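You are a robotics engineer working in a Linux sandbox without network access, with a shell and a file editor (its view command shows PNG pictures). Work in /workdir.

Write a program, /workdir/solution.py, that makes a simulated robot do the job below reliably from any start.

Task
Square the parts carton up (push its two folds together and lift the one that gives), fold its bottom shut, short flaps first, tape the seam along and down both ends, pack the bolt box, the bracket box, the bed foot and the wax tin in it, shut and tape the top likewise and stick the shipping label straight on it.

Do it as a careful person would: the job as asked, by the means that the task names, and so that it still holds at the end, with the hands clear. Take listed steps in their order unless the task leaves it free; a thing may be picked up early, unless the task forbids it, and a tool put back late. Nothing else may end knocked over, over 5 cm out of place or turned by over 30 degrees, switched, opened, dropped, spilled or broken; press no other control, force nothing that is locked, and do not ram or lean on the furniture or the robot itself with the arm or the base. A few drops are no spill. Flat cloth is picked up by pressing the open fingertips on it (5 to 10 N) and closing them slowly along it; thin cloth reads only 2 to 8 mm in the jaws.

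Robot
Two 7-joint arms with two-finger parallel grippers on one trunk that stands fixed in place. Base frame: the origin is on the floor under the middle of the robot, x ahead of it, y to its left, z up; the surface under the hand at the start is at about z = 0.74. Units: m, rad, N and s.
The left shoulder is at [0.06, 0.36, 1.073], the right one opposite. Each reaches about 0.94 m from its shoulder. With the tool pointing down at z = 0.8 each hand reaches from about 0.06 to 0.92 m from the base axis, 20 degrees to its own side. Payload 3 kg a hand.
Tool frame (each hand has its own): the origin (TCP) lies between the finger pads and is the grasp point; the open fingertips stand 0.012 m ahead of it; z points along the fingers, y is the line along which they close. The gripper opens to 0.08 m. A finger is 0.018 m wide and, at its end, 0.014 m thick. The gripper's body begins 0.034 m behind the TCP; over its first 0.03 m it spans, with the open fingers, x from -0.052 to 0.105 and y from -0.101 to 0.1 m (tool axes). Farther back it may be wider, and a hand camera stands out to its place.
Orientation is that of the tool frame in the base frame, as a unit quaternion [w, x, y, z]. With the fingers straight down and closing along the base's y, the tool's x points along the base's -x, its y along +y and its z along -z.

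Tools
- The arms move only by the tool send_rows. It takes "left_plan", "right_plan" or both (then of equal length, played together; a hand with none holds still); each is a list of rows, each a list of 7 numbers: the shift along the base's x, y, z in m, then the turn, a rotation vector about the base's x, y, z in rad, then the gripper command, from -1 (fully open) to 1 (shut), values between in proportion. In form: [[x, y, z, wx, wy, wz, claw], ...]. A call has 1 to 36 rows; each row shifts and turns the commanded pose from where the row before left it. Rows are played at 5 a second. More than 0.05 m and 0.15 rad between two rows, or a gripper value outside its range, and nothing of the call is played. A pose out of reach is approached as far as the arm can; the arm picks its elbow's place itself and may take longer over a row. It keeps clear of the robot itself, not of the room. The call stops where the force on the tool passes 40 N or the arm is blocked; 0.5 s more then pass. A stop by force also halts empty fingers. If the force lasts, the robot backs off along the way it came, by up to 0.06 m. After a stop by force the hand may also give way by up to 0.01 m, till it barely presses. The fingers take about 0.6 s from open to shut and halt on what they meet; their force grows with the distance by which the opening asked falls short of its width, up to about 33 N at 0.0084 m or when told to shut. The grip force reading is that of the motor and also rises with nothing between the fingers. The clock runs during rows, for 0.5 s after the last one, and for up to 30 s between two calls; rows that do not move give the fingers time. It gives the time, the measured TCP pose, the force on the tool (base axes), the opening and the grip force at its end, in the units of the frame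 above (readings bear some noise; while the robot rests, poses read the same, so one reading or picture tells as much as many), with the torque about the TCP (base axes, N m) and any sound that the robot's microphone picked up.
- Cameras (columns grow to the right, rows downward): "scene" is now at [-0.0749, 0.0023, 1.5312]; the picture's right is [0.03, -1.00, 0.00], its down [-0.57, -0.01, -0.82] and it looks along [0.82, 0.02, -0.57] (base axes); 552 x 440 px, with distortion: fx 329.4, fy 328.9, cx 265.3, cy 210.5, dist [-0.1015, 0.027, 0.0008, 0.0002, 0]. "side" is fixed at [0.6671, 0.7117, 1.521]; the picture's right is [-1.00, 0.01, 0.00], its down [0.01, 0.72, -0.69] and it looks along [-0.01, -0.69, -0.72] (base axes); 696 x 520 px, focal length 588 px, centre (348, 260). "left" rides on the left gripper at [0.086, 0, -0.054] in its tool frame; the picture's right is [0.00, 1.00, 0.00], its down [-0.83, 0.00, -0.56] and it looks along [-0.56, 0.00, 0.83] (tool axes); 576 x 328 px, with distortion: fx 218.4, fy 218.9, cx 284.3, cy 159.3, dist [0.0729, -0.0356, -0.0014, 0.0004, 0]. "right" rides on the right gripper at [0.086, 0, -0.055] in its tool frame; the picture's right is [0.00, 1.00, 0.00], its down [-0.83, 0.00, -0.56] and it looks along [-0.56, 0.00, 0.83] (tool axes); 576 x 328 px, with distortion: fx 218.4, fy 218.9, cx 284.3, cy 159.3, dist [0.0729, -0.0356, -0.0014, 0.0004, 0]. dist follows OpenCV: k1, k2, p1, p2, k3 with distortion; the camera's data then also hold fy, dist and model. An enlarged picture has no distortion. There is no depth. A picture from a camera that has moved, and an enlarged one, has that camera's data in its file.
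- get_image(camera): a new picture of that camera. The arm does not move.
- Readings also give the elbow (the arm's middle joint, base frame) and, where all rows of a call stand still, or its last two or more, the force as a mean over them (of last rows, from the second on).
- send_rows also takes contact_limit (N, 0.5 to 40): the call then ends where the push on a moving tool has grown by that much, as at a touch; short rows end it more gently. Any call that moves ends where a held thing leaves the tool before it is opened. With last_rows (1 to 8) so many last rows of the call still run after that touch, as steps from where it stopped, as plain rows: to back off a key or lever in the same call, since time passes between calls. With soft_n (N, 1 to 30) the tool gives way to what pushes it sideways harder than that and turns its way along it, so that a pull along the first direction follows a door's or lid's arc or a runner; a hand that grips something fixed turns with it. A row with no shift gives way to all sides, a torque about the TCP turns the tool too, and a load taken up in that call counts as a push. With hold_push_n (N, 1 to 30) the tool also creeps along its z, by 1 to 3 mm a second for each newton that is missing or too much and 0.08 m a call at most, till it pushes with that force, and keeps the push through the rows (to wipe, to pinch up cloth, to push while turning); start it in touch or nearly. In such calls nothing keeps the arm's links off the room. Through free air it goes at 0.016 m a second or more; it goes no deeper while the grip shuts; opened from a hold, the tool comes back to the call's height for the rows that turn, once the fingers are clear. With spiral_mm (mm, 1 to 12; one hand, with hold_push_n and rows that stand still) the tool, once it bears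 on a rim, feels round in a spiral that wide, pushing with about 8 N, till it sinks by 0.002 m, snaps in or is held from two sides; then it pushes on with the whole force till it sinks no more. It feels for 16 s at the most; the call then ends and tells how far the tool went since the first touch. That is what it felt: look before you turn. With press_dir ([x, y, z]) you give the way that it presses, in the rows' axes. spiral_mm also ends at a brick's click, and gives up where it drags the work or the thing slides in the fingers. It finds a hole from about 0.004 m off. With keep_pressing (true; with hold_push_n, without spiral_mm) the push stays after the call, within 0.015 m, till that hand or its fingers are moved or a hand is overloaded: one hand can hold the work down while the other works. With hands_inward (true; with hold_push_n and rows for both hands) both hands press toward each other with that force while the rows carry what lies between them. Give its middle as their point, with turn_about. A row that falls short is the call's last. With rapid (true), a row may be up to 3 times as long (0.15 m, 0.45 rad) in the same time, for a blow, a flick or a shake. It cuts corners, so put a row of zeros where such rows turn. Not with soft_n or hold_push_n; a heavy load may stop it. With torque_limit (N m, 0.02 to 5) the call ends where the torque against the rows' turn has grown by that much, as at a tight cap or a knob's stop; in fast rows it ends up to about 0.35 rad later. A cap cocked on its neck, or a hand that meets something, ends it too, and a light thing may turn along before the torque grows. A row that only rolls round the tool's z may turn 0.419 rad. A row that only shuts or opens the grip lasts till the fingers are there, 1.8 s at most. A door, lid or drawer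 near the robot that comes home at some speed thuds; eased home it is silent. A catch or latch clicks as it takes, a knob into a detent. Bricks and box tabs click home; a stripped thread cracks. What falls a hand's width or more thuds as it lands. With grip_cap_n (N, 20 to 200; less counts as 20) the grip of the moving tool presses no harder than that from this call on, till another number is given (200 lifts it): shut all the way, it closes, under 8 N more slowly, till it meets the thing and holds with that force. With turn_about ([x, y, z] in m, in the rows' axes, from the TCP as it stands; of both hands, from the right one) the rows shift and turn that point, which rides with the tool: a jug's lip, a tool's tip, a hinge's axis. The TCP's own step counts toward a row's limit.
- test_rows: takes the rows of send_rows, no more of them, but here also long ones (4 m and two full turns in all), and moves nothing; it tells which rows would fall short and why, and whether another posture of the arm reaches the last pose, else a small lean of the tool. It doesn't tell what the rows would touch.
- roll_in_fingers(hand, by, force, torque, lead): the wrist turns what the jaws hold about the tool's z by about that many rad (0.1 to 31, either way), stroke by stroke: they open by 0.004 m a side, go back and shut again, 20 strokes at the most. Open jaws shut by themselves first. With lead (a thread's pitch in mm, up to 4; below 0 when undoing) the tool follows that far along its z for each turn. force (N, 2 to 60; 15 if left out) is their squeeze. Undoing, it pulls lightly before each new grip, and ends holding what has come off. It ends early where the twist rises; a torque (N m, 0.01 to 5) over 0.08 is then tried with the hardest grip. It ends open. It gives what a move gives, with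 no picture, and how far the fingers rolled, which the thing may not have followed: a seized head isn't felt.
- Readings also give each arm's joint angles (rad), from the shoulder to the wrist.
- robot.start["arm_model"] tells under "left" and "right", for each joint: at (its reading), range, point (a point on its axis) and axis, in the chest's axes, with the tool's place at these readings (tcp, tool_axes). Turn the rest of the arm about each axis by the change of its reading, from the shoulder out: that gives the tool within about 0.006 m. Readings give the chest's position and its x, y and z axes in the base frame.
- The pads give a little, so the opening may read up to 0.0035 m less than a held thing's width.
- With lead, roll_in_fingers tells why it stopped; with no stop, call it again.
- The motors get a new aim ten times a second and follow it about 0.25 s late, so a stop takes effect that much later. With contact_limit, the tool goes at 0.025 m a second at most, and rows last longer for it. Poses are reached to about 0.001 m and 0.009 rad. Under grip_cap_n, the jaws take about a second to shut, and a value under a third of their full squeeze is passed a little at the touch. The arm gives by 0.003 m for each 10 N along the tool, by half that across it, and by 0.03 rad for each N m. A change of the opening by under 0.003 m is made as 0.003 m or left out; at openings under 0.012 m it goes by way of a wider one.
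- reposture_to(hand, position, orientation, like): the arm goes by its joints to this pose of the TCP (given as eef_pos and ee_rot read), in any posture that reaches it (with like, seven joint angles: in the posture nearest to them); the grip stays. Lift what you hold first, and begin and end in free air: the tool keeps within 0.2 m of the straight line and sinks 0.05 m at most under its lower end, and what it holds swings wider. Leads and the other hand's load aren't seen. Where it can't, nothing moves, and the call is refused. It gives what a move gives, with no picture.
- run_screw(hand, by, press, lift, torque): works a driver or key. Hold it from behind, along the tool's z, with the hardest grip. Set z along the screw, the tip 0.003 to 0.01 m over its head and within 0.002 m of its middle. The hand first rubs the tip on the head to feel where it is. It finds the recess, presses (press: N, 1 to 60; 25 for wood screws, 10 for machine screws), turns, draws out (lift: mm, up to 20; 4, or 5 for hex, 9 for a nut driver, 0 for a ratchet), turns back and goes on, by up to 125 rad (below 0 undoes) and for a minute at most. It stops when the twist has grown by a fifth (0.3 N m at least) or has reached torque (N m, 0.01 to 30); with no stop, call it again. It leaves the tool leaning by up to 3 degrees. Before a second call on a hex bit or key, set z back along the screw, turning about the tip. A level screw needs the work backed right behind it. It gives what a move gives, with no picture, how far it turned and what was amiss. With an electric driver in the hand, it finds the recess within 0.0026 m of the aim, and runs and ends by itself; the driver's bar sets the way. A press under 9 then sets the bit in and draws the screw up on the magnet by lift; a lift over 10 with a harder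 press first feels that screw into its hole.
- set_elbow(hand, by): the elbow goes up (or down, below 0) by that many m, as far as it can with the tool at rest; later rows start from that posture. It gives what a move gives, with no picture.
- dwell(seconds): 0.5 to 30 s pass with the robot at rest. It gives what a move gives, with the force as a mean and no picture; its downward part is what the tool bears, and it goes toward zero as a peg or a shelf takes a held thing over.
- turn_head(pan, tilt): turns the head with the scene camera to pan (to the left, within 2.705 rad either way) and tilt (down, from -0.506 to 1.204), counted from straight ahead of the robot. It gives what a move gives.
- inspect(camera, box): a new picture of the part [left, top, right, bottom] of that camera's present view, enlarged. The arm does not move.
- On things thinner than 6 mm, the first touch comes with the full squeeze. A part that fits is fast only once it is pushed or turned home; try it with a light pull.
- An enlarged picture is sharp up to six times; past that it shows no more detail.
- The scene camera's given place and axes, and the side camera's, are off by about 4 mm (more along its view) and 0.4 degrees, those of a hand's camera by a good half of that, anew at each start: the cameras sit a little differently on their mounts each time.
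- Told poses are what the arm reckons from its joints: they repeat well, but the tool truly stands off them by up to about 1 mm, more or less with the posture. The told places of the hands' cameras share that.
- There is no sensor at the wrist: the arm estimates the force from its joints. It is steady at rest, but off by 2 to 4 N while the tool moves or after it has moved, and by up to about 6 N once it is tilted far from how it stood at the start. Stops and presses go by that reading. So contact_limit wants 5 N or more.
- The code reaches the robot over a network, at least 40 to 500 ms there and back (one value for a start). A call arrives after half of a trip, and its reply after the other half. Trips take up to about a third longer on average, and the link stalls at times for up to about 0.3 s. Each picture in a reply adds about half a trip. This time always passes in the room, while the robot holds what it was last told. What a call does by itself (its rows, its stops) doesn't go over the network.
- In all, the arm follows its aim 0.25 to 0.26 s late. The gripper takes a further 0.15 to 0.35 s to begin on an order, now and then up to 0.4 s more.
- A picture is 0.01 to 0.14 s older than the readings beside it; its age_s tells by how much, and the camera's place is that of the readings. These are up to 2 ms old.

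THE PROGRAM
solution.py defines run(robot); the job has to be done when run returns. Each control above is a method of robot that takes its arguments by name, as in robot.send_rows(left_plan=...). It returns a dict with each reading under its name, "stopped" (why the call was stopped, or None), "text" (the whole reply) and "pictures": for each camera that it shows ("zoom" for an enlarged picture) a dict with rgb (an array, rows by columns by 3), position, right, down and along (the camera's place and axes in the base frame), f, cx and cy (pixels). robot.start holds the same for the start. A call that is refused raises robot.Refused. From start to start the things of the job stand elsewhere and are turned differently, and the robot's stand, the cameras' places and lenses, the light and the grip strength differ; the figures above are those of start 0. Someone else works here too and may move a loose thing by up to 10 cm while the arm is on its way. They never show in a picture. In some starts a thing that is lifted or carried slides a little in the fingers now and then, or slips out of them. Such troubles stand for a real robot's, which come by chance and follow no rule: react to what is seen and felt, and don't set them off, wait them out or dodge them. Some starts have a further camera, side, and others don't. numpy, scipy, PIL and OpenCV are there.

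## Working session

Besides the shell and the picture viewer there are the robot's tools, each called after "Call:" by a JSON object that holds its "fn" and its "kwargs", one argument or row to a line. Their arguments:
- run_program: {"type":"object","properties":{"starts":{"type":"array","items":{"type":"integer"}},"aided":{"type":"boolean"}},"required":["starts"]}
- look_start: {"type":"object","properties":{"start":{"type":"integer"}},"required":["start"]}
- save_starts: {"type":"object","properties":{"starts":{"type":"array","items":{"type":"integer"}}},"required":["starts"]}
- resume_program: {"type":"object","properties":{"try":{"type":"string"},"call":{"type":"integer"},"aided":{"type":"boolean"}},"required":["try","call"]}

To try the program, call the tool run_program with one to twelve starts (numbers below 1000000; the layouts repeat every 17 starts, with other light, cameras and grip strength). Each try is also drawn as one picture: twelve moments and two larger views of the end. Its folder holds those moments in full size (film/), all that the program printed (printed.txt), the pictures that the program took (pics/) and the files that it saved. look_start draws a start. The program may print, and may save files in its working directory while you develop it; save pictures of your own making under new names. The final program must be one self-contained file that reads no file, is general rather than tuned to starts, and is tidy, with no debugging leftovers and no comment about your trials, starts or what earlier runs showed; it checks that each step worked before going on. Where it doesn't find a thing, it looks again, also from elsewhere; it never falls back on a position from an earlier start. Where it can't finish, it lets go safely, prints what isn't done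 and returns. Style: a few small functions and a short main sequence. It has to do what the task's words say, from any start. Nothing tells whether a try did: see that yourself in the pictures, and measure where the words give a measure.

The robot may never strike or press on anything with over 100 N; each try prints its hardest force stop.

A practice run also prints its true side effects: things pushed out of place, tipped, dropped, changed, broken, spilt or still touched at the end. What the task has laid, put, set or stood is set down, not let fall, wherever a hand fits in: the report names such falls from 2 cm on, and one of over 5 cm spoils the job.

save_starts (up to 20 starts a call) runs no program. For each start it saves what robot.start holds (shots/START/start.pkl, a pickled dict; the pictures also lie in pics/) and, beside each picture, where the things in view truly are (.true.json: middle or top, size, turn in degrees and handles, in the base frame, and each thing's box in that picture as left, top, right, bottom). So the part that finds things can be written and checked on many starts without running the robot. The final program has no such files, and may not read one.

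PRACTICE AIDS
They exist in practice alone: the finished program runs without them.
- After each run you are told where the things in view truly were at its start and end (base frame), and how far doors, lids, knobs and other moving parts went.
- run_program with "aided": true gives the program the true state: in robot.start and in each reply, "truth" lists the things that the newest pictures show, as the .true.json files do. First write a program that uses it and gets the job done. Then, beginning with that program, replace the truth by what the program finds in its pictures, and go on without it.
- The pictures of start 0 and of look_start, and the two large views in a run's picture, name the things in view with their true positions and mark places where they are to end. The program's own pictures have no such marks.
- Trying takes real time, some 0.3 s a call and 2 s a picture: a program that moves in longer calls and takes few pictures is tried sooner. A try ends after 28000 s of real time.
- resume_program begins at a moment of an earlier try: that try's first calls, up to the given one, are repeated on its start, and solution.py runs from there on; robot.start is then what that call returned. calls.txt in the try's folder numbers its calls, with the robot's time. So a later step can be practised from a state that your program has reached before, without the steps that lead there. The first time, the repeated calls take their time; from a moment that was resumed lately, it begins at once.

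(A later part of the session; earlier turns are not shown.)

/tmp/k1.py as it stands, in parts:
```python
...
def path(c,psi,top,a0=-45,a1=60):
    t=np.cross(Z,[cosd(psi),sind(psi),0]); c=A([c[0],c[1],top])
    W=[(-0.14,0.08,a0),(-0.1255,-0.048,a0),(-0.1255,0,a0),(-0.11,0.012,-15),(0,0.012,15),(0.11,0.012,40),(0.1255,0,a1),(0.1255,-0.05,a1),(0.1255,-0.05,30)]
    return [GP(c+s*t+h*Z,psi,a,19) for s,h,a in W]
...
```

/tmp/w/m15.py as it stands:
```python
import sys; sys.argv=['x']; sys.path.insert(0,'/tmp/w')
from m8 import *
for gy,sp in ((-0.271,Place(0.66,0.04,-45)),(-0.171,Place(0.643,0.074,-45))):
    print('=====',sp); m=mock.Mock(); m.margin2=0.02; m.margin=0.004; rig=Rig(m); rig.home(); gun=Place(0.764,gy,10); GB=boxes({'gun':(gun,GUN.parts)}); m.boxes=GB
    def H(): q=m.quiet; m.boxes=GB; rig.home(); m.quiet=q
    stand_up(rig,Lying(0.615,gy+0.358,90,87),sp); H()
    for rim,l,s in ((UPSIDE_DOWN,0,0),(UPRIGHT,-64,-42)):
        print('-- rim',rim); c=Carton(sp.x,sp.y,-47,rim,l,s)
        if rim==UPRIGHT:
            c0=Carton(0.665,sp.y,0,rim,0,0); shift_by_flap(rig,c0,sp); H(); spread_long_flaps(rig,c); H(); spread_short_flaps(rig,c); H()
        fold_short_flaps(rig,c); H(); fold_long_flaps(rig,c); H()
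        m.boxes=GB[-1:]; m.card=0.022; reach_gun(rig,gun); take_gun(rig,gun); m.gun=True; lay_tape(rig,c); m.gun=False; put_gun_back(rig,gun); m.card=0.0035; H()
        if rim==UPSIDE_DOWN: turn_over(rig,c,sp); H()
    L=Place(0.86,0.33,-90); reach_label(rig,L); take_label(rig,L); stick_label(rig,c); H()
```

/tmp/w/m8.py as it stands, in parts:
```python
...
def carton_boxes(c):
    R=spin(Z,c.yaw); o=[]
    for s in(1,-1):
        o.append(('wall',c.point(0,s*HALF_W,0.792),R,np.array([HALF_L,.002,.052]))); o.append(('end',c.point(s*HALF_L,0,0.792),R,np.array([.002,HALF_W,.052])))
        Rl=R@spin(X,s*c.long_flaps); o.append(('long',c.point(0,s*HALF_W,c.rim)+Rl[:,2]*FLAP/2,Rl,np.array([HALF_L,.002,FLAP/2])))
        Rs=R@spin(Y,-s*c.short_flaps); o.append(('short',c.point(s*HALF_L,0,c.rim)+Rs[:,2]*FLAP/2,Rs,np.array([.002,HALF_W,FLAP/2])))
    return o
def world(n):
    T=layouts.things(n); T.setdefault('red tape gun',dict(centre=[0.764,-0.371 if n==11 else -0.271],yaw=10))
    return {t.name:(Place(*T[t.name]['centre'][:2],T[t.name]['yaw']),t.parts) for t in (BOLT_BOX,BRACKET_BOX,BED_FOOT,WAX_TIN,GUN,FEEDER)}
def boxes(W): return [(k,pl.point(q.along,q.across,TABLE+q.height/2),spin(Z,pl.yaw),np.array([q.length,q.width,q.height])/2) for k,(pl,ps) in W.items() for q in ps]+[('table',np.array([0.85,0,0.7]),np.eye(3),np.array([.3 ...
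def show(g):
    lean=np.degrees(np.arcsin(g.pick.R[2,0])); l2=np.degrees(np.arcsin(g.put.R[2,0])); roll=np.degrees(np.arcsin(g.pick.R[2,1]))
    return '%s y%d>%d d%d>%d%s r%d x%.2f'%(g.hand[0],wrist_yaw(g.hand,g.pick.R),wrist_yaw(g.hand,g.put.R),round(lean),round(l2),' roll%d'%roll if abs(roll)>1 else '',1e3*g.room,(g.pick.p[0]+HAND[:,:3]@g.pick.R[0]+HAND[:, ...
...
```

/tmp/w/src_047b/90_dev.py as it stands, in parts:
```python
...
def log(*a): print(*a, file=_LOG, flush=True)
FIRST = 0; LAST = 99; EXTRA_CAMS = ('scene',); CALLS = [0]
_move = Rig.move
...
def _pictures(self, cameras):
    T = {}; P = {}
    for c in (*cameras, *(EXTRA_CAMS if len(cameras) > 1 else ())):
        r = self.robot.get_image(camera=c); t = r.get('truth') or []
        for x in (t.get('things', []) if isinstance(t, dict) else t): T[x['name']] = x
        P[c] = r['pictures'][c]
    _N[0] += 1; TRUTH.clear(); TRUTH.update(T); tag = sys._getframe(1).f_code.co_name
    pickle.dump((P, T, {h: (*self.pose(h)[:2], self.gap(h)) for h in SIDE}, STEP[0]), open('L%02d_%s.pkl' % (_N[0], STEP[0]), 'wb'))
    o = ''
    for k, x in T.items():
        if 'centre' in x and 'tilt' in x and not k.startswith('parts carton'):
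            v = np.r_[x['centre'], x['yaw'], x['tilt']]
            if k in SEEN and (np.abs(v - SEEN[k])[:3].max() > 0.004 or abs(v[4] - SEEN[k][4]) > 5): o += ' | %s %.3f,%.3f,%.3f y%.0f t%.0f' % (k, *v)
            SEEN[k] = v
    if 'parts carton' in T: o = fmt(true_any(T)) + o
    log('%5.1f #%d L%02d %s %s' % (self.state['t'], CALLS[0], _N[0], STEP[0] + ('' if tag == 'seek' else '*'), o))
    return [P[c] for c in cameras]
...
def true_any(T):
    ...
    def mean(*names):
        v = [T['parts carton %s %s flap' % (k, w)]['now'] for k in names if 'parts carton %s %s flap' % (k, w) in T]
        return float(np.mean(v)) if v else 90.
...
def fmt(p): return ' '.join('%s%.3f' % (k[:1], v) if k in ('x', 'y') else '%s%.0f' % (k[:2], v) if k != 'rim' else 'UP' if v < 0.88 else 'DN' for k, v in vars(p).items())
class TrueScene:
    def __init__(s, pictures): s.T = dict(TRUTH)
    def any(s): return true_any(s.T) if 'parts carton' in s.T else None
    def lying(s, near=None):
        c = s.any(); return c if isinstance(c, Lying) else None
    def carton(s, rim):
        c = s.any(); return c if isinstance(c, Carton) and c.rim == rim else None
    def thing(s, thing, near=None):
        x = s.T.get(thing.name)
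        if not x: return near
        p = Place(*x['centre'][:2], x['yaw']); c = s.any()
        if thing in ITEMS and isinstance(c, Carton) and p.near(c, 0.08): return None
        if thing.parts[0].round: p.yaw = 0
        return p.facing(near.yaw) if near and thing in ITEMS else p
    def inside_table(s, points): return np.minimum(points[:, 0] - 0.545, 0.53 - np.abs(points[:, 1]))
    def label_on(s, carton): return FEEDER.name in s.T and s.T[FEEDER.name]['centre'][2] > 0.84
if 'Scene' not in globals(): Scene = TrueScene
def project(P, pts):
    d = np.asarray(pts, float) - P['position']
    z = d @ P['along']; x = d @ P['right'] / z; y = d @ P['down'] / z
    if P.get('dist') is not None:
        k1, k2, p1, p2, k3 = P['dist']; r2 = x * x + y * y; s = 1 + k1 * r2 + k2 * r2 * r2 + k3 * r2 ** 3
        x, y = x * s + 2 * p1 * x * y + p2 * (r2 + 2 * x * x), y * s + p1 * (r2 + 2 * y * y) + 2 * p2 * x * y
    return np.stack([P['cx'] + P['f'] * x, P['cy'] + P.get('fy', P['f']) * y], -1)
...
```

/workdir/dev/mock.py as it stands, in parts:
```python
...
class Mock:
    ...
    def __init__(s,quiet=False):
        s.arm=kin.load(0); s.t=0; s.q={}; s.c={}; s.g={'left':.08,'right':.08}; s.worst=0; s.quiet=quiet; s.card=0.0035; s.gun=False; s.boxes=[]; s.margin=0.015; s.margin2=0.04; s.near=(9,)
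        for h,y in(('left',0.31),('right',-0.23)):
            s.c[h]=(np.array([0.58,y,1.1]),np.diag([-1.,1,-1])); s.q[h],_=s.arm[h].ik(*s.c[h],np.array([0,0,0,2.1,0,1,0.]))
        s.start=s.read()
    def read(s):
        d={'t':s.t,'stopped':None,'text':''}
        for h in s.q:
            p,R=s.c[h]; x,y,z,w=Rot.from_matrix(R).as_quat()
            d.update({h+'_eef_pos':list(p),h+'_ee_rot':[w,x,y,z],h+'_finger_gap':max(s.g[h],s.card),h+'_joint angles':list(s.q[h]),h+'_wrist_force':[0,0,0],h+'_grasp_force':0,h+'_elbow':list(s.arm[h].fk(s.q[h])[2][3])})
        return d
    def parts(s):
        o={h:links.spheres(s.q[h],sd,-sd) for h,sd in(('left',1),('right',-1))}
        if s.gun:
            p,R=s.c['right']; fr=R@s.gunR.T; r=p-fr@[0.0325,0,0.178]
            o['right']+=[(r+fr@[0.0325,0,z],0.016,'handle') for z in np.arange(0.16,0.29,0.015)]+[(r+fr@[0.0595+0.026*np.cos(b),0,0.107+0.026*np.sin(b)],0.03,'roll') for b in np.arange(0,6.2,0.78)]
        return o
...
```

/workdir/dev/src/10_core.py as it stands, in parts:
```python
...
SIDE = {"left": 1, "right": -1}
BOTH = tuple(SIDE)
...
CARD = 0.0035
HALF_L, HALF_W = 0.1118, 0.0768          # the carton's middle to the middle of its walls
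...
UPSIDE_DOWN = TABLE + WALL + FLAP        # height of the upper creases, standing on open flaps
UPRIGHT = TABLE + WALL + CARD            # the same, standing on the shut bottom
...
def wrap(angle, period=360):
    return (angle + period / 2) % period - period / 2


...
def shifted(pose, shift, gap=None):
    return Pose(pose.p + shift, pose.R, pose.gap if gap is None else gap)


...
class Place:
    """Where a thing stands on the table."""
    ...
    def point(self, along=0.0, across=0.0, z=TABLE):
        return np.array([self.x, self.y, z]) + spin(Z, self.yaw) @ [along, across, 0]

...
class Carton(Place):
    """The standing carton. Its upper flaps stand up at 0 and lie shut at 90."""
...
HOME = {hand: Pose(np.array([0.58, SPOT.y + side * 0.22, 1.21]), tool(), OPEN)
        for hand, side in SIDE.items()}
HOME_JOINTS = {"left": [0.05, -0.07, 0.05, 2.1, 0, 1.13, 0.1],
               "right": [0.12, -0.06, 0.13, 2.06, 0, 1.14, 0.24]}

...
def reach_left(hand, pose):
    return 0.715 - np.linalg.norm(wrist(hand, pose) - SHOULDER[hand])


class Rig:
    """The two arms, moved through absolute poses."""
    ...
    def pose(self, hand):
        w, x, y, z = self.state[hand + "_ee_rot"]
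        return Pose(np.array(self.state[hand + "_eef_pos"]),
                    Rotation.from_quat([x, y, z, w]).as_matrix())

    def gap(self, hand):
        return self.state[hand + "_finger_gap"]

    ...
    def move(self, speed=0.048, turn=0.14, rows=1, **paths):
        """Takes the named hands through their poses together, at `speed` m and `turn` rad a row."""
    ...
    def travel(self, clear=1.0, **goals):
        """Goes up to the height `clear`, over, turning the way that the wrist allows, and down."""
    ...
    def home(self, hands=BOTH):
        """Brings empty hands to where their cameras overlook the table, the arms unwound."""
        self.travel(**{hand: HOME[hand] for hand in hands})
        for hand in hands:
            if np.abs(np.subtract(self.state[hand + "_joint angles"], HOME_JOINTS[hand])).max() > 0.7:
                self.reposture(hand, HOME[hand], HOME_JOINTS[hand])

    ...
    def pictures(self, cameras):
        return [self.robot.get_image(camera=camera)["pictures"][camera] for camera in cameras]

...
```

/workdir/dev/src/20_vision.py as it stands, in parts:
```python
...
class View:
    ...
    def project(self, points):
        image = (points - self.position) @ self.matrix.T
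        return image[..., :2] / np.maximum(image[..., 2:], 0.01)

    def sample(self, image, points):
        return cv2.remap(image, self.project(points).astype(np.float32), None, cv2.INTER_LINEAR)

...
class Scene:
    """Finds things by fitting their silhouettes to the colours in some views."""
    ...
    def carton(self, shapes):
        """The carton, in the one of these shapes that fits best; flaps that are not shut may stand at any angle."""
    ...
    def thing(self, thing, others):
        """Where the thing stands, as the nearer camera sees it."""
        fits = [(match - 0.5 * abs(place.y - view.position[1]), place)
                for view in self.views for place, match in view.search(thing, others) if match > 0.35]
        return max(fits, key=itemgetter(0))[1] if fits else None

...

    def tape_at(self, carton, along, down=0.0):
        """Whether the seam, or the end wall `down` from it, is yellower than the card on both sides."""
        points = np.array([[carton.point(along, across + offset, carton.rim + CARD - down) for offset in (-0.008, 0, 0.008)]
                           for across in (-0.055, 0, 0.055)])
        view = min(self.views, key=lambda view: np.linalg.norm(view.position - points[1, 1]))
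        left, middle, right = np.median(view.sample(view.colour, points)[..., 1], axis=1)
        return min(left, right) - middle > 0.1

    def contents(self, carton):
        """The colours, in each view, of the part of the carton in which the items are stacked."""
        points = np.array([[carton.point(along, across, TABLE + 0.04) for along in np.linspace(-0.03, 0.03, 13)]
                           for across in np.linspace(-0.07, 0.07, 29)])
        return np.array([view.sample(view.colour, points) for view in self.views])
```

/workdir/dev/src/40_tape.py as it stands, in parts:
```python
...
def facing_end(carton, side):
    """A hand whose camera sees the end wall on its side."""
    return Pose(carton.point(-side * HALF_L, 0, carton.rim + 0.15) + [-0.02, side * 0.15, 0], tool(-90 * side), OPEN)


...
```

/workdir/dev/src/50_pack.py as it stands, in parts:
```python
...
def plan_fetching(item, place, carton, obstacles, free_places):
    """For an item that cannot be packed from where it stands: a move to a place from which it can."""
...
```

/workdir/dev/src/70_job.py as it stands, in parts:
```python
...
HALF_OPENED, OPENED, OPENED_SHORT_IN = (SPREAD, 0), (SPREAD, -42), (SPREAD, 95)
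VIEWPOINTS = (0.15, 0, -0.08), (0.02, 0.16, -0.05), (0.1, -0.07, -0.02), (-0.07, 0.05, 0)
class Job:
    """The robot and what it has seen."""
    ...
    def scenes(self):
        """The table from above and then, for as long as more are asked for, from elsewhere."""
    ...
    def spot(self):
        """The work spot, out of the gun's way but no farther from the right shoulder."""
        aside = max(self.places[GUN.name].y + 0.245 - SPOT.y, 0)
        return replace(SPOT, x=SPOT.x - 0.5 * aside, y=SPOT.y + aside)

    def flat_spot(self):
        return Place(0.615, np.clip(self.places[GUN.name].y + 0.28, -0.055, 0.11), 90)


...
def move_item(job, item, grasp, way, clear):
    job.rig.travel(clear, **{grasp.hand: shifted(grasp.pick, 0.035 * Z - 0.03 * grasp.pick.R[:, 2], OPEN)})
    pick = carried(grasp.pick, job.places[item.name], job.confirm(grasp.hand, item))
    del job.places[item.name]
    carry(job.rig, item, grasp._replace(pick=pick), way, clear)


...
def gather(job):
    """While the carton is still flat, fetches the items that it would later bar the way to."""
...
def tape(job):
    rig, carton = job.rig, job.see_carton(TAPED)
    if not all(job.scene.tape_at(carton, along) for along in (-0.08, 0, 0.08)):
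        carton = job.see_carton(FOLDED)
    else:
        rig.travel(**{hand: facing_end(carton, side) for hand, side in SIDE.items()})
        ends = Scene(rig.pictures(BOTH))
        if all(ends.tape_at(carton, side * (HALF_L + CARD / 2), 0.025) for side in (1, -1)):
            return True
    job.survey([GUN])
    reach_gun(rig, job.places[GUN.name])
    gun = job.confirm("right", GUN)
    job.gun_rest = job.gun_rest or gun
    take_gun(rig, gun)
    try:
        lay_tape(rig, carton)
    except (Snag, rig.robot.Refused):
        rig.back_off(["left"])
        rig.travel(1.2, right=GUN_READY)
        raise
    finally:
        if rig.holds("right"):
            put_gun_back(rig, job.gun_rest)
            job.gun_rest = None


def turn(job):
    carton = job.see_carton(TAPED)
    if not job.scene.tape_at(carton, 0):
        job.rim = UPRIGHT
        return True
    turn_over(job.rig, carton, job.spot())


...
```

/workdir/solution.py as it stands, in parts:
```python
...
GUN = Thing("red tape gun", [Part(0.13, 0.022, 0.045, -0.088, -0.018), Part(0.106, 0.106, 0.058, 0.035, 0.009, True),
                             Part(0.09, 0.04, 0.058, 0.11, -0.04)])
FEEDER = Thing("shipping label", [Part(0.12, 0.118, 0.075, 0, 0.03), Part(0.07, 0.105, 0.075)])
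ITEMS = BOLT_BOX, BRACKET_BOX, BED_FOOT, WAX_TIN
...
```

```bash
cd /workdir/dev; python3 - <<'EOF'
p='src/70_job.py'; s=open(p).read()
s=s.replace('''    if not all(job.scene.tape_at(carton, along) for along in (-0.08, 0, 0.08)):''','''    if not job.scene.tape_along(carton):''')
s=s.replace('''    if not job.scene.tape_at(carton, 0):''','''    if not job.scene.tape_along(carton):''')
s=s.replace('''        ends = Scene(rig.pictures(BOTH))
        if all(ends.tape_at(carton, side * (HALF_L + CARD / 2), 0.025) for side in (1, -1)):''','''        if Scene(rig.pictures(BOTH)).tape_down_ends(carton):''')
open(p,'w').write(s)
p='src/20_vision.py'; s=open(p).read()
a=s.index('    def tape_at'); b=s.index('    def contents')
s=s[:a]+'''    def yellowing(self, carton, along, down=0.0):
        """How much yellower than the card on both sides the seam is there, or the end wall `down` from it."""
        points = np.array([[carton.point(along, across + offset, carton.rim + CARD - down) for offset in (-0.008, 0, 0.008)]
                           for across in (-0.055, 0, 0.055)])
        view = min(self.views, key=lambda view: np.linalg.norm(view.position - points[1, 1]))
        left, middle, right = np.median(view.sample(view.colour, points)[..., 1], axis=1)
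        return min(left, right) - middle

    def tape_along(self, carton):
        return all(self.yellowing(carton, along) > 0.12 for along in (-0.08, 0, 0.08))

    def tape_down_ends(self, carton):
        return all(self.yellowing(carton, side * (HALF_L + CARD / 2), 0.025) > 0.08 for side in (1, -1))

'''+s[b:]
open(p,'w').write(s)

p='src/90_dev.py'; s=open(p).read()
a=s.index('class TrueScene'); b=s.index('def project(P')
s=s[:a]+'''_see=Job.see_carton
def _see_logged(self, *stages):
    f = _see(self, *stages); o = '   saw ' + fmt(f).replace(' sk0', '')
    if 'parts carton' in TRUTH:
        c = true_any(TRUTH); e = 1e3 * (f.x - c.x), 1e3 * (f.y - c.y), wrap(f.yaw - c.yaw, 180)
        o = ('!' if np.hypot(*e[:2]) > 6 or abs(e[2]) > 3 or type(f) != type(c) else ' ') + '  saw %s e%.0f,%.0f,%.1f' % (fmt(f).split(' ', 3)[3].replace(' sk0', ''), *e)
    log(o); return f
Job.see_carton = _see_logged
def _err(thing, p):
    x = TRUTH.get(thing.name)
    if not x or not p: return None
    return 1e3 * (p.x - x['centre'][0]), 1e3 * (p.y - x['centre'][1]), wrap(p.yaw - x['yaw'], 360 if thing is GUN else 180) * (len(thing.headings) > 1)
_find = Job.find
def _find_logged(self, thing, scene):
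    p = _find(self, thing, scene); e = _err(thing, p)
    if e and (np.hypot(*e[:2]) > 12 or abs(e[2]) > 8): log('!  found', thing.name, 'e%.0f,%.0f,%.0f' % e)
    return p
Job.find = _find_logged
_near = Scene.thing_near
def _near_logged(self, thing, place):
    p = _near(self, thing, place); e = _err(FEEDER if thing is STUCK_LABEL else thing, p)
    log('   near', thing.name, p and 'moved %.0f,%.0f,%.0f' % (1e3 * (p.x - place.x), 1e3 * (p.y - place.y), p.yaw - place.yaw), 'e%.1f,%.1f,%.1f' % e if e else ''); return p
Scene.thing_near = _near_logged
for _name, _st in (('tape_along', ((-0.08, 0), (0, 0), (0.08, 0))), ('tape_down_ends', [(sd * 0.1136, d) for sd in (1, -1) for d in (0.015, 0.025, 0.04, 0.055)])):
    def _w(self, c, f=getattr(Scene, _name), st=_st, n=_name):
        log('  ', n, *['%.2f' % self.yellowing(c, *a) for a in st]); return f(self, c)
    setattr(Scene, _name, _w)
_pack = pack
def pack(job, item):
    if item.name in job.contents_before:
        next(job.scenes()); c = job.scene.contents(job.scene.carton([Carton(0, 0, 0, job.rim, *OPENED)]))
        log('   changed', (np.abs(c - job.contents_before[item.name]).max(axis=3) > 0.15).mean(axis=(1, 2)).round(2))
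    return _pack(job, item)
STEPS = [(n, partial(pack, item=st.keywords['item']) if isinstance(st, partial) else st) for n, st in STEPS]
_lay = lay_tape
def in_hand(rig):
    rig.pictures(['right']); x = TRUTH.get(GUN.name)
    if x: P = rig.pose('right'); log('   gun in hand', (1e3 * P.R.T @ (x['centre'] - P.p)).round(1), 'tilt', x['tilt'], 'gap %.1f' % (1e3 * rig.gap('right')))
def lay_tape(rig, carton):
    in_hand(rig); _lay(rig, carton); in_hand(rig)
_stick = stick_label
def stick_label(rig, carton):
    rig.pictures(['left']); _stick(rig, carton)
'''+s[b:]
s=s.replace("EXTRA_CAMS = ('scene',)","EXTRA_CAMS = ()").replace("tag == 'seek'","tag == 'scenes'")
open(p,'w').write(s)
EOF
cat > /tmp/w/m16.py <<'EOF'
import sys; sys.argv=['x']; sys.path.insert(0,'/tmp/w')
from m8 import *
m=mock.Mock(); m.margin2=0.03; rig=Rig(m); rig.travel(**HOME); print(m.q)
for shift in VIEWPOINTS: rig.move(**{hand: shifted(HOME[hand], np.multiply(shift, (1, side, 1))) for hand, side in SIDE.items()}); print([round(reach_left(h,rig.aim[h]),3) for h in SIDE])
for rim in UPSIDE_DOWN,UPRIGHT:
  for c in Carton(0.66,0.04,-45,rim),Carton(0.66,0.09,-50,rim):
    rig.home(); rig.travel(**{hand: facing_end(c, side) for hand, side in SIDE.items()}); print([round(reach_left(h,rig.aim[h]),3) for h in SIDE],m.q)
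EOF
python3 /tmp/w/m16.py
```

```text
{'left': array([ 0.09, -0.1 ,  0.1 ,  1.83,  0.01,  1.41,  0.18]), 'right': array([ 0.16, -0.04,  0.17,  1.76,  0.01,  1.42,  0.33])}
[np.float64(0.069), np.float64(0.054)]
[np.float64(0.173), np.float64(0.175)]
[np.float64(0.072), np.float64(0.05)]
[np.float64(0.214), np.float64(0.202)]
[np.float64(0.248), np.float64(0.089)] {'left': array([ 0.12, -0.11,  0.06,  2.21,  0.01,  1.05, -1.4 ]), 'right': array([ 0.03,  0.43,  0.27,  1.5 , -0.12,  1.23, -1.25])}
[np.float64(0.248), np.float64(0.084)] {'left': array([ 0.07, -0.11, -0.01,  2.2 , -0.  ,  1.05, -1.5 ]), 'right': array([ 0.09,  0.45,  0.29,  1.47, -0.13,  1.24, -1.18])}
[np.float64(0.275), np.float64(0.108)] {'left': array([ 0.11, -0.02,  0.07,  2.3 ,  0.  ,  0.86, -1.39]), 'right': array([ 0.05,  0.48,  0.24,  1.61, -0.13,  1.07, -1.24])}
[np.float64(0.275), np.float64(0.103)] {'left': array([ 0.06, -0.02,  0.01,  2.3 ,  0.  ,  0.86, -1.5 ]), 'right': array([ 0.11,  0.5 ,  0.26,  1.58, -0.14,  1.08, -1.17])}
```

```bash
cd /workdir/dev; python3 - <<'EOF'
p='src/10_core.py'; s=open(p).read()
s=s.replace('''[0.05, -0.07, 0.05, 2.1, 0, 1.13, 0.1]''','''[0.09, -0.1, 0.1, 1.83, 0, 1.41, 0.18]''').replace('[0.12, -0.06, 0.13, 2.06, 0, 1.14, 0.24]','[0.16, -0.04, 0.17, 1.76, 0, 1.42, 0.33]')
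open(p,'w').write(s)
p='mock.py'; s=open(p).read()
s=s.replace("(('left',0.31),('right',-0.23))","(('left',0.26),('right',-0.18))").replace("[0.58,y,1.1]","[0.58,y,1.21]")
open(p,'w').write(s)
EOF
cat > /tmp/w/m12.py <<'EOF'
import sys; sys.argv=['x']+sys.argv[1:]; sys.path.insert(0,'/tmp/w')
from m8 import *
import m8
g=plan_fetching.__globals__
class S:
    def inside_table(s, points): return np.minimum(points[:, 0] - 0.545, 0.53 - np.abs(points[:, 1]))
    def contents(s,c): return np.zeros((2,2,2,3))
for n in map(int,sys.argv[1:]):
    W=world(n); m=mock.Mock(); job=Job(m); job.places={k:v[0] for k,v in W.items()}; job.scene=S(); o='%2d'%n
    job.survey=lambda t:None; job.confirm=lambda h,t: job.places[t.name]
    c=Carton(**vars(job.spot()),long_flaps=-65,short_flaps=-42); job.see_carton=lambda *s: job.flat_spot() if s[0] is FLAT else c
    def mi(job,item,gr,way,clear):
        global o
        m=mock.Mock(quiet=True); job.rig=Rig(m); m.card=item.parts[0].width; m.margin=0.0; m.margin2=0.02; m.quiet=False; p=job.places[item.name]
        m.boxes=boxes({t.name:(job.places[t.name],t.parts) for t in job.loose if t is not item})+(carton_boxes(c) if clear>0.9 else [])
        move_item(job,item,gr,way,clear); R=gr.put.R@gr.pick.R.T; q=gr.put.p-R@(gr.pick.p-p.point())
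        job.places[item.name]=Place(q[0],q[1],p.yaw+np.degrees(np.arctan2(R[1,0],R[0,0]))); o+=' | '+item.name[:3]+' '+show(gr)+(str(q[:2]) if len(way)==1 else '')
        if len(way)>1: job.loose.remove(item)
    g['move_item']=mi
    try:
        for _ in range(5):
            if gather(job): break
        for it in ITEMS:
            for _ in range(3):
                if it in job.loose: pack(job,it)
    except Snag as e: o+=' SNAG %s'%e
    print(o)
EOF
cd /tmp/w; (python3 m15.py 2>&1 | grep -v repost > m15.out &) ; timeout 550 python3 m12.py $(seq 0 16) 2>&1 | sed 's/ x[0-9.]*//g' > m12.out; cat m15.out | head -40; grep -E '^ ?[0-9]' m12.out; grep -vE '^ ?[0-9]' m12.out | awk '{print $1,$2,$4,$5}' | sort | uniq -c | sort -rn | head -20
```

```text
===== Place(x=0.66, y=0.04, yaw=-45)
-- rim 0.9179999999999999
  bend_flaps:688 arms 0.012 hand-hand
  bend_flaps:688 arms 0.017 box-box
-- rim 0.8444999999999999
  bend_flaps:688 arms 0.012 hand-hand
  bend_flaps:688 arms 0.017 box-box
  lay_tape:803 right err 0.000 slack 0.03 j2 jump 0.15 [-0.7  1.7  1.4  1.3 -0.3  0.4 -0.5]
  lay_tape:804 right err 0.000 slack 0.03 j2 jump 0.03 [-0.7  1.6  1.4  1.5 -0.3  0.4 -0.4]
  lay_tape:808 right err 0.000 slack 0.03 j2 jump 0.01 [-0.8  1.7  1.6  1.7 -2.   0.6  0.4]
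  lay_tape:809 right err 0.000 slack 0.04 j2 jump 0.03 [-0.7  1.7  1.6  1.8 -2.2  0.6  0.6]
  lay_tape:814 right err 0.000 slack 0.04 j2 jump 0.03 [-0.6  1.7  1.6  2.  -2.4  0.8  1. ]
  lay_tape:815 right err 0.000 slack 0.03 j5 jump 0.03 [ 0.1  1.3  1.1  1.9 -2.8  1.6  0.8]
  lay_tape:817 right err 0.000 slack 0.04 j5 jump 0.05 [-0.4  1.4  1.4  2.  -2.7  1.1  1.1]
  rub_down:1014 arms 0.018 hand-box
===== Place(x=0.643, y=0.074, yaw=-45)
-- rim 0.9179999999999999
  bend_flaps:688 arms 0.012 hand-hand
  bend_flaps:688 arms 0.017 box-box
  lay_tape:823 right err 0.000 slack 0.04 j2 jump 0.26 [-1.1  1.7  1.6  1.9 -1.3  0.6 -0.7]
  put_gun_back:768 right err 0.000 slack 0.05 j2 jump 0.14 [-0.8  1.5  1.3  1.8 -1.9  0.9 -2.2]
-- rim 0.8444999999999999
  bend_flaps:688 arms 0.012 hand-hand
  bend_flaps:688 arms 0.017 box-box
  lay_tape:803 right err 0.000 slack 0.03 j2 jump 0.17 [-0.7  1.7  1.4  1.4 -0.3  0.3 -0.5]
  lay_tape:804 right err 0.000 slack 0.03 j2 jump 0.02 [-0.7  1.6  1.4  1.5 -0.3  0.3 -0.4]
  lay_tape:808 right err 0.000 slack 0.04 j2 jump 0.01 [-0.7  1.7  1.6  1.8 -2.1  0.6  0.5]
  lay_tape:809 right err 0.000 slack 0.04 j2 jump 0.03 [-0.7  1.7  1.6  1.9 -2.2  0.7  0.7]
  lay_tape:814 right err 0.000 slack 0.05 j2 jump 0.03 [-0.5  1.7  1.6  2.  -2.5  0.9  1. ]
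  lay_tape:815 right err 0.000 slack 0.05 j5 jump 0.03 [ 0.2  1.3  1.1  1.8 -2.8  1.6  0.8]
  rub_down:1014 arms 0.018 hand-box
 0 | bra r y12>-33 d-30>-30 r19[ 0.82 -0.18] | bol l y-33>-78 d-29>-29 roll15 r22[0.74 0.46] | bol l y91>-135 d25>25 r44 | bra r y132>45 d0>0 r15 | bed l y-150>45 d25>25 r12 | wax r y75>45 d15>15 r37
 1 | bol l y-43>-135 d25>25 r23 | bra r y-34>45 d-5>-5 r17 | bed l y45>45 d25>25 r51 | wax r y45>45 d15>15 r49
 2 | bra r y28>28 d-30>-30 r23[ 0.86 -0.38] | bol l y-70>-135 d30>30 r39 | bra r y43>45 d-5>-5 r16 | bed l y75>45 d25>25 r47 | wax r y60>45 d15>15 r45
 3 | bed l y-114>-69 d38>38 roll15 r15[0.66 0.34] | bol l y-138>-135 d25>25 r16 | bra r y16>45 d-5>-5 r11 | bed l y45>45 d25>25 r38 | wax r y45>45 d15>15 r49
 4 | bed l y-190>80 d45>45 r21[0.7  0.42] | bol l y-10>-55 d0>0 r36[0.62 0.3 ] | bol l y-55>-135 d15>25 r16 | bra r y6>45 d-5>-5 r15 | bed l y90>45 d25>25 r45 | wax r y60>45 d15>15 r47
 5 | bol l y-187>-135 d25>25 r8 | bra r y-27>45 d-15>-5 r30 | bed l y90>45 d25>25 r13 | wax r y45>45 d15>15 r49
 6 | bol l y-153>-135 d25>25 r16 | bra r y27>45 d-5>-5 r53 | bed l y105>45 d25>25 r34 | wax r y90>45 d15>15 r36
 7 | bed l y-150>-150 d40>40 r19[0.82 0.26] | bol l y81>-135 d25>25 r41 | bra r y24>45 d-5>-5 r23 | bed l y75>45 d25>25 r12 | wax r y90>45 d15>15 r34
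 8 | bol l y-46>-91 d0>0 roll16 r12[0.82 0.26] | bol l y89>-135 d30>30 r21 | bra r y39>45 d-5>-5 r19 | bed l y45>45 d25>25 r51 | wax r y90>45 d15>15 r37
 9 | bed l y0>0 d0>0 r43[0.74 0.3 ] | bol l y-135>-135 d25>25 r20 | bra r y62>45 d-5>-5 r51 | bed l y75>45 d25>25 r24 | wax r y60>45 d15>15 r45
10 | bed l y-180>-135 d50>50 r10[0.82 0.26] | bol l y13>-135 d25>25 r41 | bra r y-27>45 d-5>-5 r40 | bed l y90>45 d25>25 r17 | wax r y45>45 d15>15 r49
11 | bol l y21>-135 d25>25 r5 | bra r y112>45 d-5>-5 r47 | bed l y-180>45 d25>25 r12 | wax r y60>45 d15>15 r46
12 | bol l y14>-135 d25>25 r17 | bra r y-62>45 d-15>-5 r10 | bed l y105>45 d25>25 r6 | wax r y75>45 d15>15 r49
13 | bol l y-23>-68 d-15>-15 r38[0.78 0.46] | bol l y-53>-135 d25>25 r17 | bra r y59>45 d0>0 r46 | bed l y60>45 d25>25 r47 | wax r y120>45 d20>20 r33
14 | bol l y-150>-105 d50>50 r15[0.66 0.34] | bra r y89>89 d0>0 roll-16 r23[ 0.66 -0.42] | bol l y60>-135 d25>25 r32 | bra r y89>45 d-5>-5 r46 | bed l y90>45 d25>25 r36 | wax r y75>45 d15>15 r38
15 | bol l y-15>-135 d15>25 r12 | bra r y34>45 d-15>-5 r11 | bed l y90>45 d25>25 r33 | wax r y45>45 d15>15 r45
16 | bra r y116>116 d38>38 roll-16 r9[ 0.78 -0.42] | bol l y-1>44 d-5>-5 r35[0.62 0.3 ] | bol l y44>-135 d30>30 r15 | bra r y107>45 d-5>-5 r55 | bed l y60>45 d25>25 r42 | wax r y45>45 d15>15 r49
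     14 carry:976 near left cam-long
     14 carry:971 near left cam-long
      2 carry:976 near right cam-long
      2 carry:971 near right cam-long
      1 carry:969 right 0.87 
      1 carry:969 left 0.90 
      1 carry:969 left 0.79 
      1 carry:965 right 0.89 
      1 carry:965 right 0.87 
      1 carry:965 right 0.82 
      1 carry:965 left 0.90 
      1 carry:965 left 0.89 
      1 carry:965 left 0.88 
      1 carry:965 left 0.87 
      1 carry:965 left 0.85 
      1 carry:965 left 0.73 
      1 carry:964 right 0.89 
      1 carry:964 right 0.87 
      1 carry:964 right 0.82 
      1 carry:964 left 0.90 
```

```bash
cd /tmp/w; grep -E 'cam-long' m12.out | awk '{print $3}' | sort | uniq -c; grep -B3 -E '^ ?(1|6) ' m12.out | head; cd /workdir/dev; ./mk t0.py
```

```text
      4 -0.000
     22 -0.001
      4 -0.003
      2 -0.006
 0 | bra r y12>-33 d-30>-30 r19[ 0.82 -0.18] | bol l y-33>-78 d-29>-29 roll15 r22[0.74 0.46] | bol l y91>-135 d25>25 r44 | bra r y132>45 d0>0 r15 | bed l y-150>45 d25>25 r12 | wax r y75>45 d15>15 r37
  carry:971 near -0.001 left cam-long
  carry:976 near -0.001 left cam-long
 1 | bol l y-43>-135 d25>25 r23 | bra r y-34>45 d-5>-5 r17 | bed l y45>45 d25>25 r51 | wax r y45>45 d15>15 r49
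--
 5 | bol l y-187>-135 d25>25 r8 | bra r y-27>45 d-15>-5 r30 | bed l y90>45 d25>25 r13 | wax r y45>45 d15>15 r49
  carry:971 near -0.001 left cam-long
  carry:976 near -0.001 left cam-long
 6 | bol l y-153>-135 d25>25 r16 | bra r y27>45 d-5>-5 r53 | bed l y105>45 d25>25 r34 | wax r y90>45 d15>15 r36
```

Call:
{"fn": "run_program", "kwargs": {
  "starts": [17,20],
  "aided": true
}}

```text
start 17: the program ran to its end; ended at 1120 s after 538 calls; force stops 1, the hardest at 40 N; side effects: none; picture: runs/049_start17/film.png
truly, at the start (base frame, m): parts carton middle [0.671, 0.064, 0.742], turned -86.0 degrees; bolt box middle [0.893, 0.164, 0.756], turned 136.0 degrees; parts carton inside top [0.627, 0.061, 0.818], turned -86.0 degrees; bracket box middle [0.895, -0.18, 0.757], turned -3.0 degrees; bed foot middle [0.67, 0.346, 0.758], turned 161.0 degrees; wax tin middle [0.79, -0.465, 0.752], turned -170.0 degrees; shipping label middle [0.8, 0.323, 0.815], turned -74.0 degrees; label feeder middle [0.83, 0.331, 0.777], turned -74.0 degrees; parts carton left bottom flap middle [0.584, 0.094, 0.748], turned to 0.0 degrees (shut 90.0, open 0.0); parts carton left wall middle [0.669, 0.1, 0.748], turned to 2.0 degrees (shut 90.0, open 0.0); parts carton right bottom flap middle [0.599, -0.126, 0.744], turned to -0.0 degrees (shut 90.0, open 0.0); parts carton back bottom flap middle [0.593, -0.091, 0.751], turned to 0.0 degrees (shut 90.0, open 0.0); parts carton left top flap middle [0.754, 0.105, 0.748], turned to 0.0 degrees (shut 90.0, open 0.0); parts carton front bottom flap middle [0.583, 0.059, 0.742], turned to 0.0 degrees (shut 90.0, open 0.0); parts carton front top flap middle [0.76, 0.07, 0.742], turned to 0.0 degrees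 (shut 90.0, open 0.0); parts carton right wall middle [0.684, -0.12, 0.744], turned to 2.0 degrees (shut 90.0, open 0.0)
truly, at the end (base frame, m): parts carton middle [0.615, 0.001, 0.792], turned 133.0 degrees; bolt box middle [0.691, 0.079, 0.759], turned 43.0 degrees; parts carton inside top [0.671, 0.053, 0.748], turned 133.0 degrees; bracket box middle [0.694, 0.083, 0.792], turned 43.0 degrees; bed foot middle [0.639, 0.033, 0.761], turned 25.0 degrees; wax tin middle [0.634, 0.027, 0.792], turned 159.0 degrees; shipping label middle [0.645, 0.023, 0.845], turned -137.0 degrees; parts carton right top flap middle [0.619, 0.11, 0.838], turned to 92.2 degrees (shut 90.0, open 0.0); parts carton back top flap middle [0.695, 0.084, 0.843], turned to 90.2 degrees (shut 90.0, open 0.0); parts carton front top flap middle [0.643, 0.027, 0.843], turned to 90.3 degrees (shut 90.0, open 0.0); parts carton right wall middle [0.592, 0.137, 0.792], turned to 87.7 degrees (shut 90.0, open 0.0); parts carton left top flap middle [0.718, 0.001, 0.838], turned to 91.7 degrees (shut 90.0, open 0.0)
truly, parts that move: parts carton left bottom flap turns from 90 (shut) to 0 (open) degrees: 0 at the start, 0 to 159.9 on the way, 89.7 at the end; parts carton left wall turns from 90 (shut) to 0 (open) degrees: 2 at the start, 2 to 135.1 on the way, 87.7 at the end; parts carton right bottom flap turns from 90 (shut) to 0 (open) degrees: -0 at the start, -0 to 169.1 on the way, 91.8 at the end; parts carton back bottom flap turns from 90 (shut) to 0 (open) degrees: 0 at the start, -2.4 to 90.5 on the way, 90 at the end; parts carton left top flap turns from 90 (shut) to 0 (open) degrees: 0 at the start, -76.8 to 161.9 on the way, 91.7 at the end; parts carton front bottom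 flap turns from 90 (shut) to 0 (open) degrees: 0 at the start, -1.5 to 90.4 on the way, 90 at the end; parts carton front top flap turns from 90 (shut) to 0 (open) degrees: 0 at the start, -113.1 to 90.4 on the way, 90.3 at the end; parts carton right wall turns from 90 (shut) to 0 (open) degrees: 2 at the start, 2 to 135.1 on the way, 87.7 at the end

start 20: the program ran to its end; ended at 765 s after 364 calls; force stops 0; side effects: none; picture: runs/049_start20/film.png
truly, at the start (base frame, m): parts carton middle [0.715, 0.095, 0.742], turned -90.0 degrees; bolt box middle [0.756, 0.483, 0.756], turned 42.0 degrees; parts carton inside top [0.67, 0.095, 0.818], turned -90.0 degrees; bracket box middle [0.839, -0.41, 0.757], turned 16.0 degrees; bed foot middle [0.892, 0.223, 0.758], turned 115.0 degrees; wax tin middle [0.715, -0.484, 0.752], turned 119.0 degrees; shipping label middle [0.856, 0.33, 0.815], turned -90.0 degrees; parts carton back bottom flap middle [0.626, -0.055, 0.751], turned to 0.0 degrees (shut 90.0, open 0.0); parts carton left bottom flap middle [0.63, 0.13, 0.748], turned to 0.0 degrees (shut 90.0, open 0.0); red tape gun middle [0.764, -0.271, 0.769], turned 10.0 degrees; parts carton front bottom flap middle [0.626, 0.095, 0.742], turned to 0.0 degrees (shut 90.0, open 0.0); parts carton back wall middle [0.715, -0.055, 0.751], turned to 178.0 degrees (shut 90.0, open 0.0); parts carton left wall middle [0.715, 0.13, 0.748], turned to 2.0 degrees (shut 90.0, open 0.0); parts carton right top flap middle [0.8, -0.09, 0.744], turned to -0.0 degrees (shut 90.0, open 0.0); parts carton back top flap middle [0.804, -0.055, 0.751], turned to 0.0 degrees (shut 90.0, open 0.0); parts carton left top flap middle [0.8, 0.13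, 0.748], turned to 0.0 degrees (shut 90.0, open 0.0)
truly, at the end (base frame, m): parts carton middle [0.623, -0.014, 0.792], turned 138.0 degrees; bolt box middle [0.694, 0.068, 0.759], turned 47.0 degrees; parts carton inside top [0.675, 0.042, 0.748], turned 138.0 degrees; bracket box middle [0.695, 0.067, 0.792], turned 47.0 degrees; bed foot middle [0.649, 0.016, 0.761], turned 160.0 degrees; wax tin middle [0.643, 0.008, 0.792], turned 123.0 degrees; shipping label middle [0.654, 0.005, 0.845], turned -131.0 degrees; parts carton right top flap middle [0.619, 0.095, 0.835], turned to 96.1 degrees (shut 90.0, open 0.0); parts carton front top flap middle [0.649, 0.014, 0.843], turned to 90.3 degrees (shut 90.0, open 0.0); parts carton back top flap middle [0.696, 0.075, 0.843], turned to 90.3 degrees (shut 90.0, open 0.0); parts carton left top flap middle [0.726, -0.006, 0.839], turned to 90.5 degrees (shut 90.0, open 0.0); parts carton right wall middle [0.59, 0.12, 0.792], turned to 87.4 degrees (shut 90.0, open 0.0)
truly, parts that move: parts carton back bottom flap turns from 90 (shut) to 0 (open) degrees: 0 at the start, -2.4 to 90.5 on the way, 90 at the end; parts carton left bottom flap turns from 90 (shut) to 0 (open) degrees: 0 at the start, 0 to 161.2 on the way, 89.7 at the end; parts carton front bottom flap turns from 90 (shut) to 0 (open) degrees: 0 at the start, -1.5 to 90.4 on the way, 90 at the end; parts carton back wall turns from 90 (shut) to 0 (open) degrees: 178 at the start, 45 to 178 on the way, 92.6 at the end; parts carton left wall turns from 90 (shut) to 0 (open) degrees: 2 at the start, 2 to 135.1 on the way, 87.4 at the end; parts carton right top flap turns from 90 (shut) to 0 (open) degrees: -0 at the start, -78.3 to 169.1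 on the way, 96.1 at the end; parts carton back top flap turns from 90 (shut) to 0 (open) degrees: 0 at the start, -117.2 to 90.5 on the way, 90.3 at the end; parts carton left top flap turns from 90 (shut) to 0 (open) degrees: 0 at the start, -76.4 to 159.1 on the way, 90.5 at the end
```

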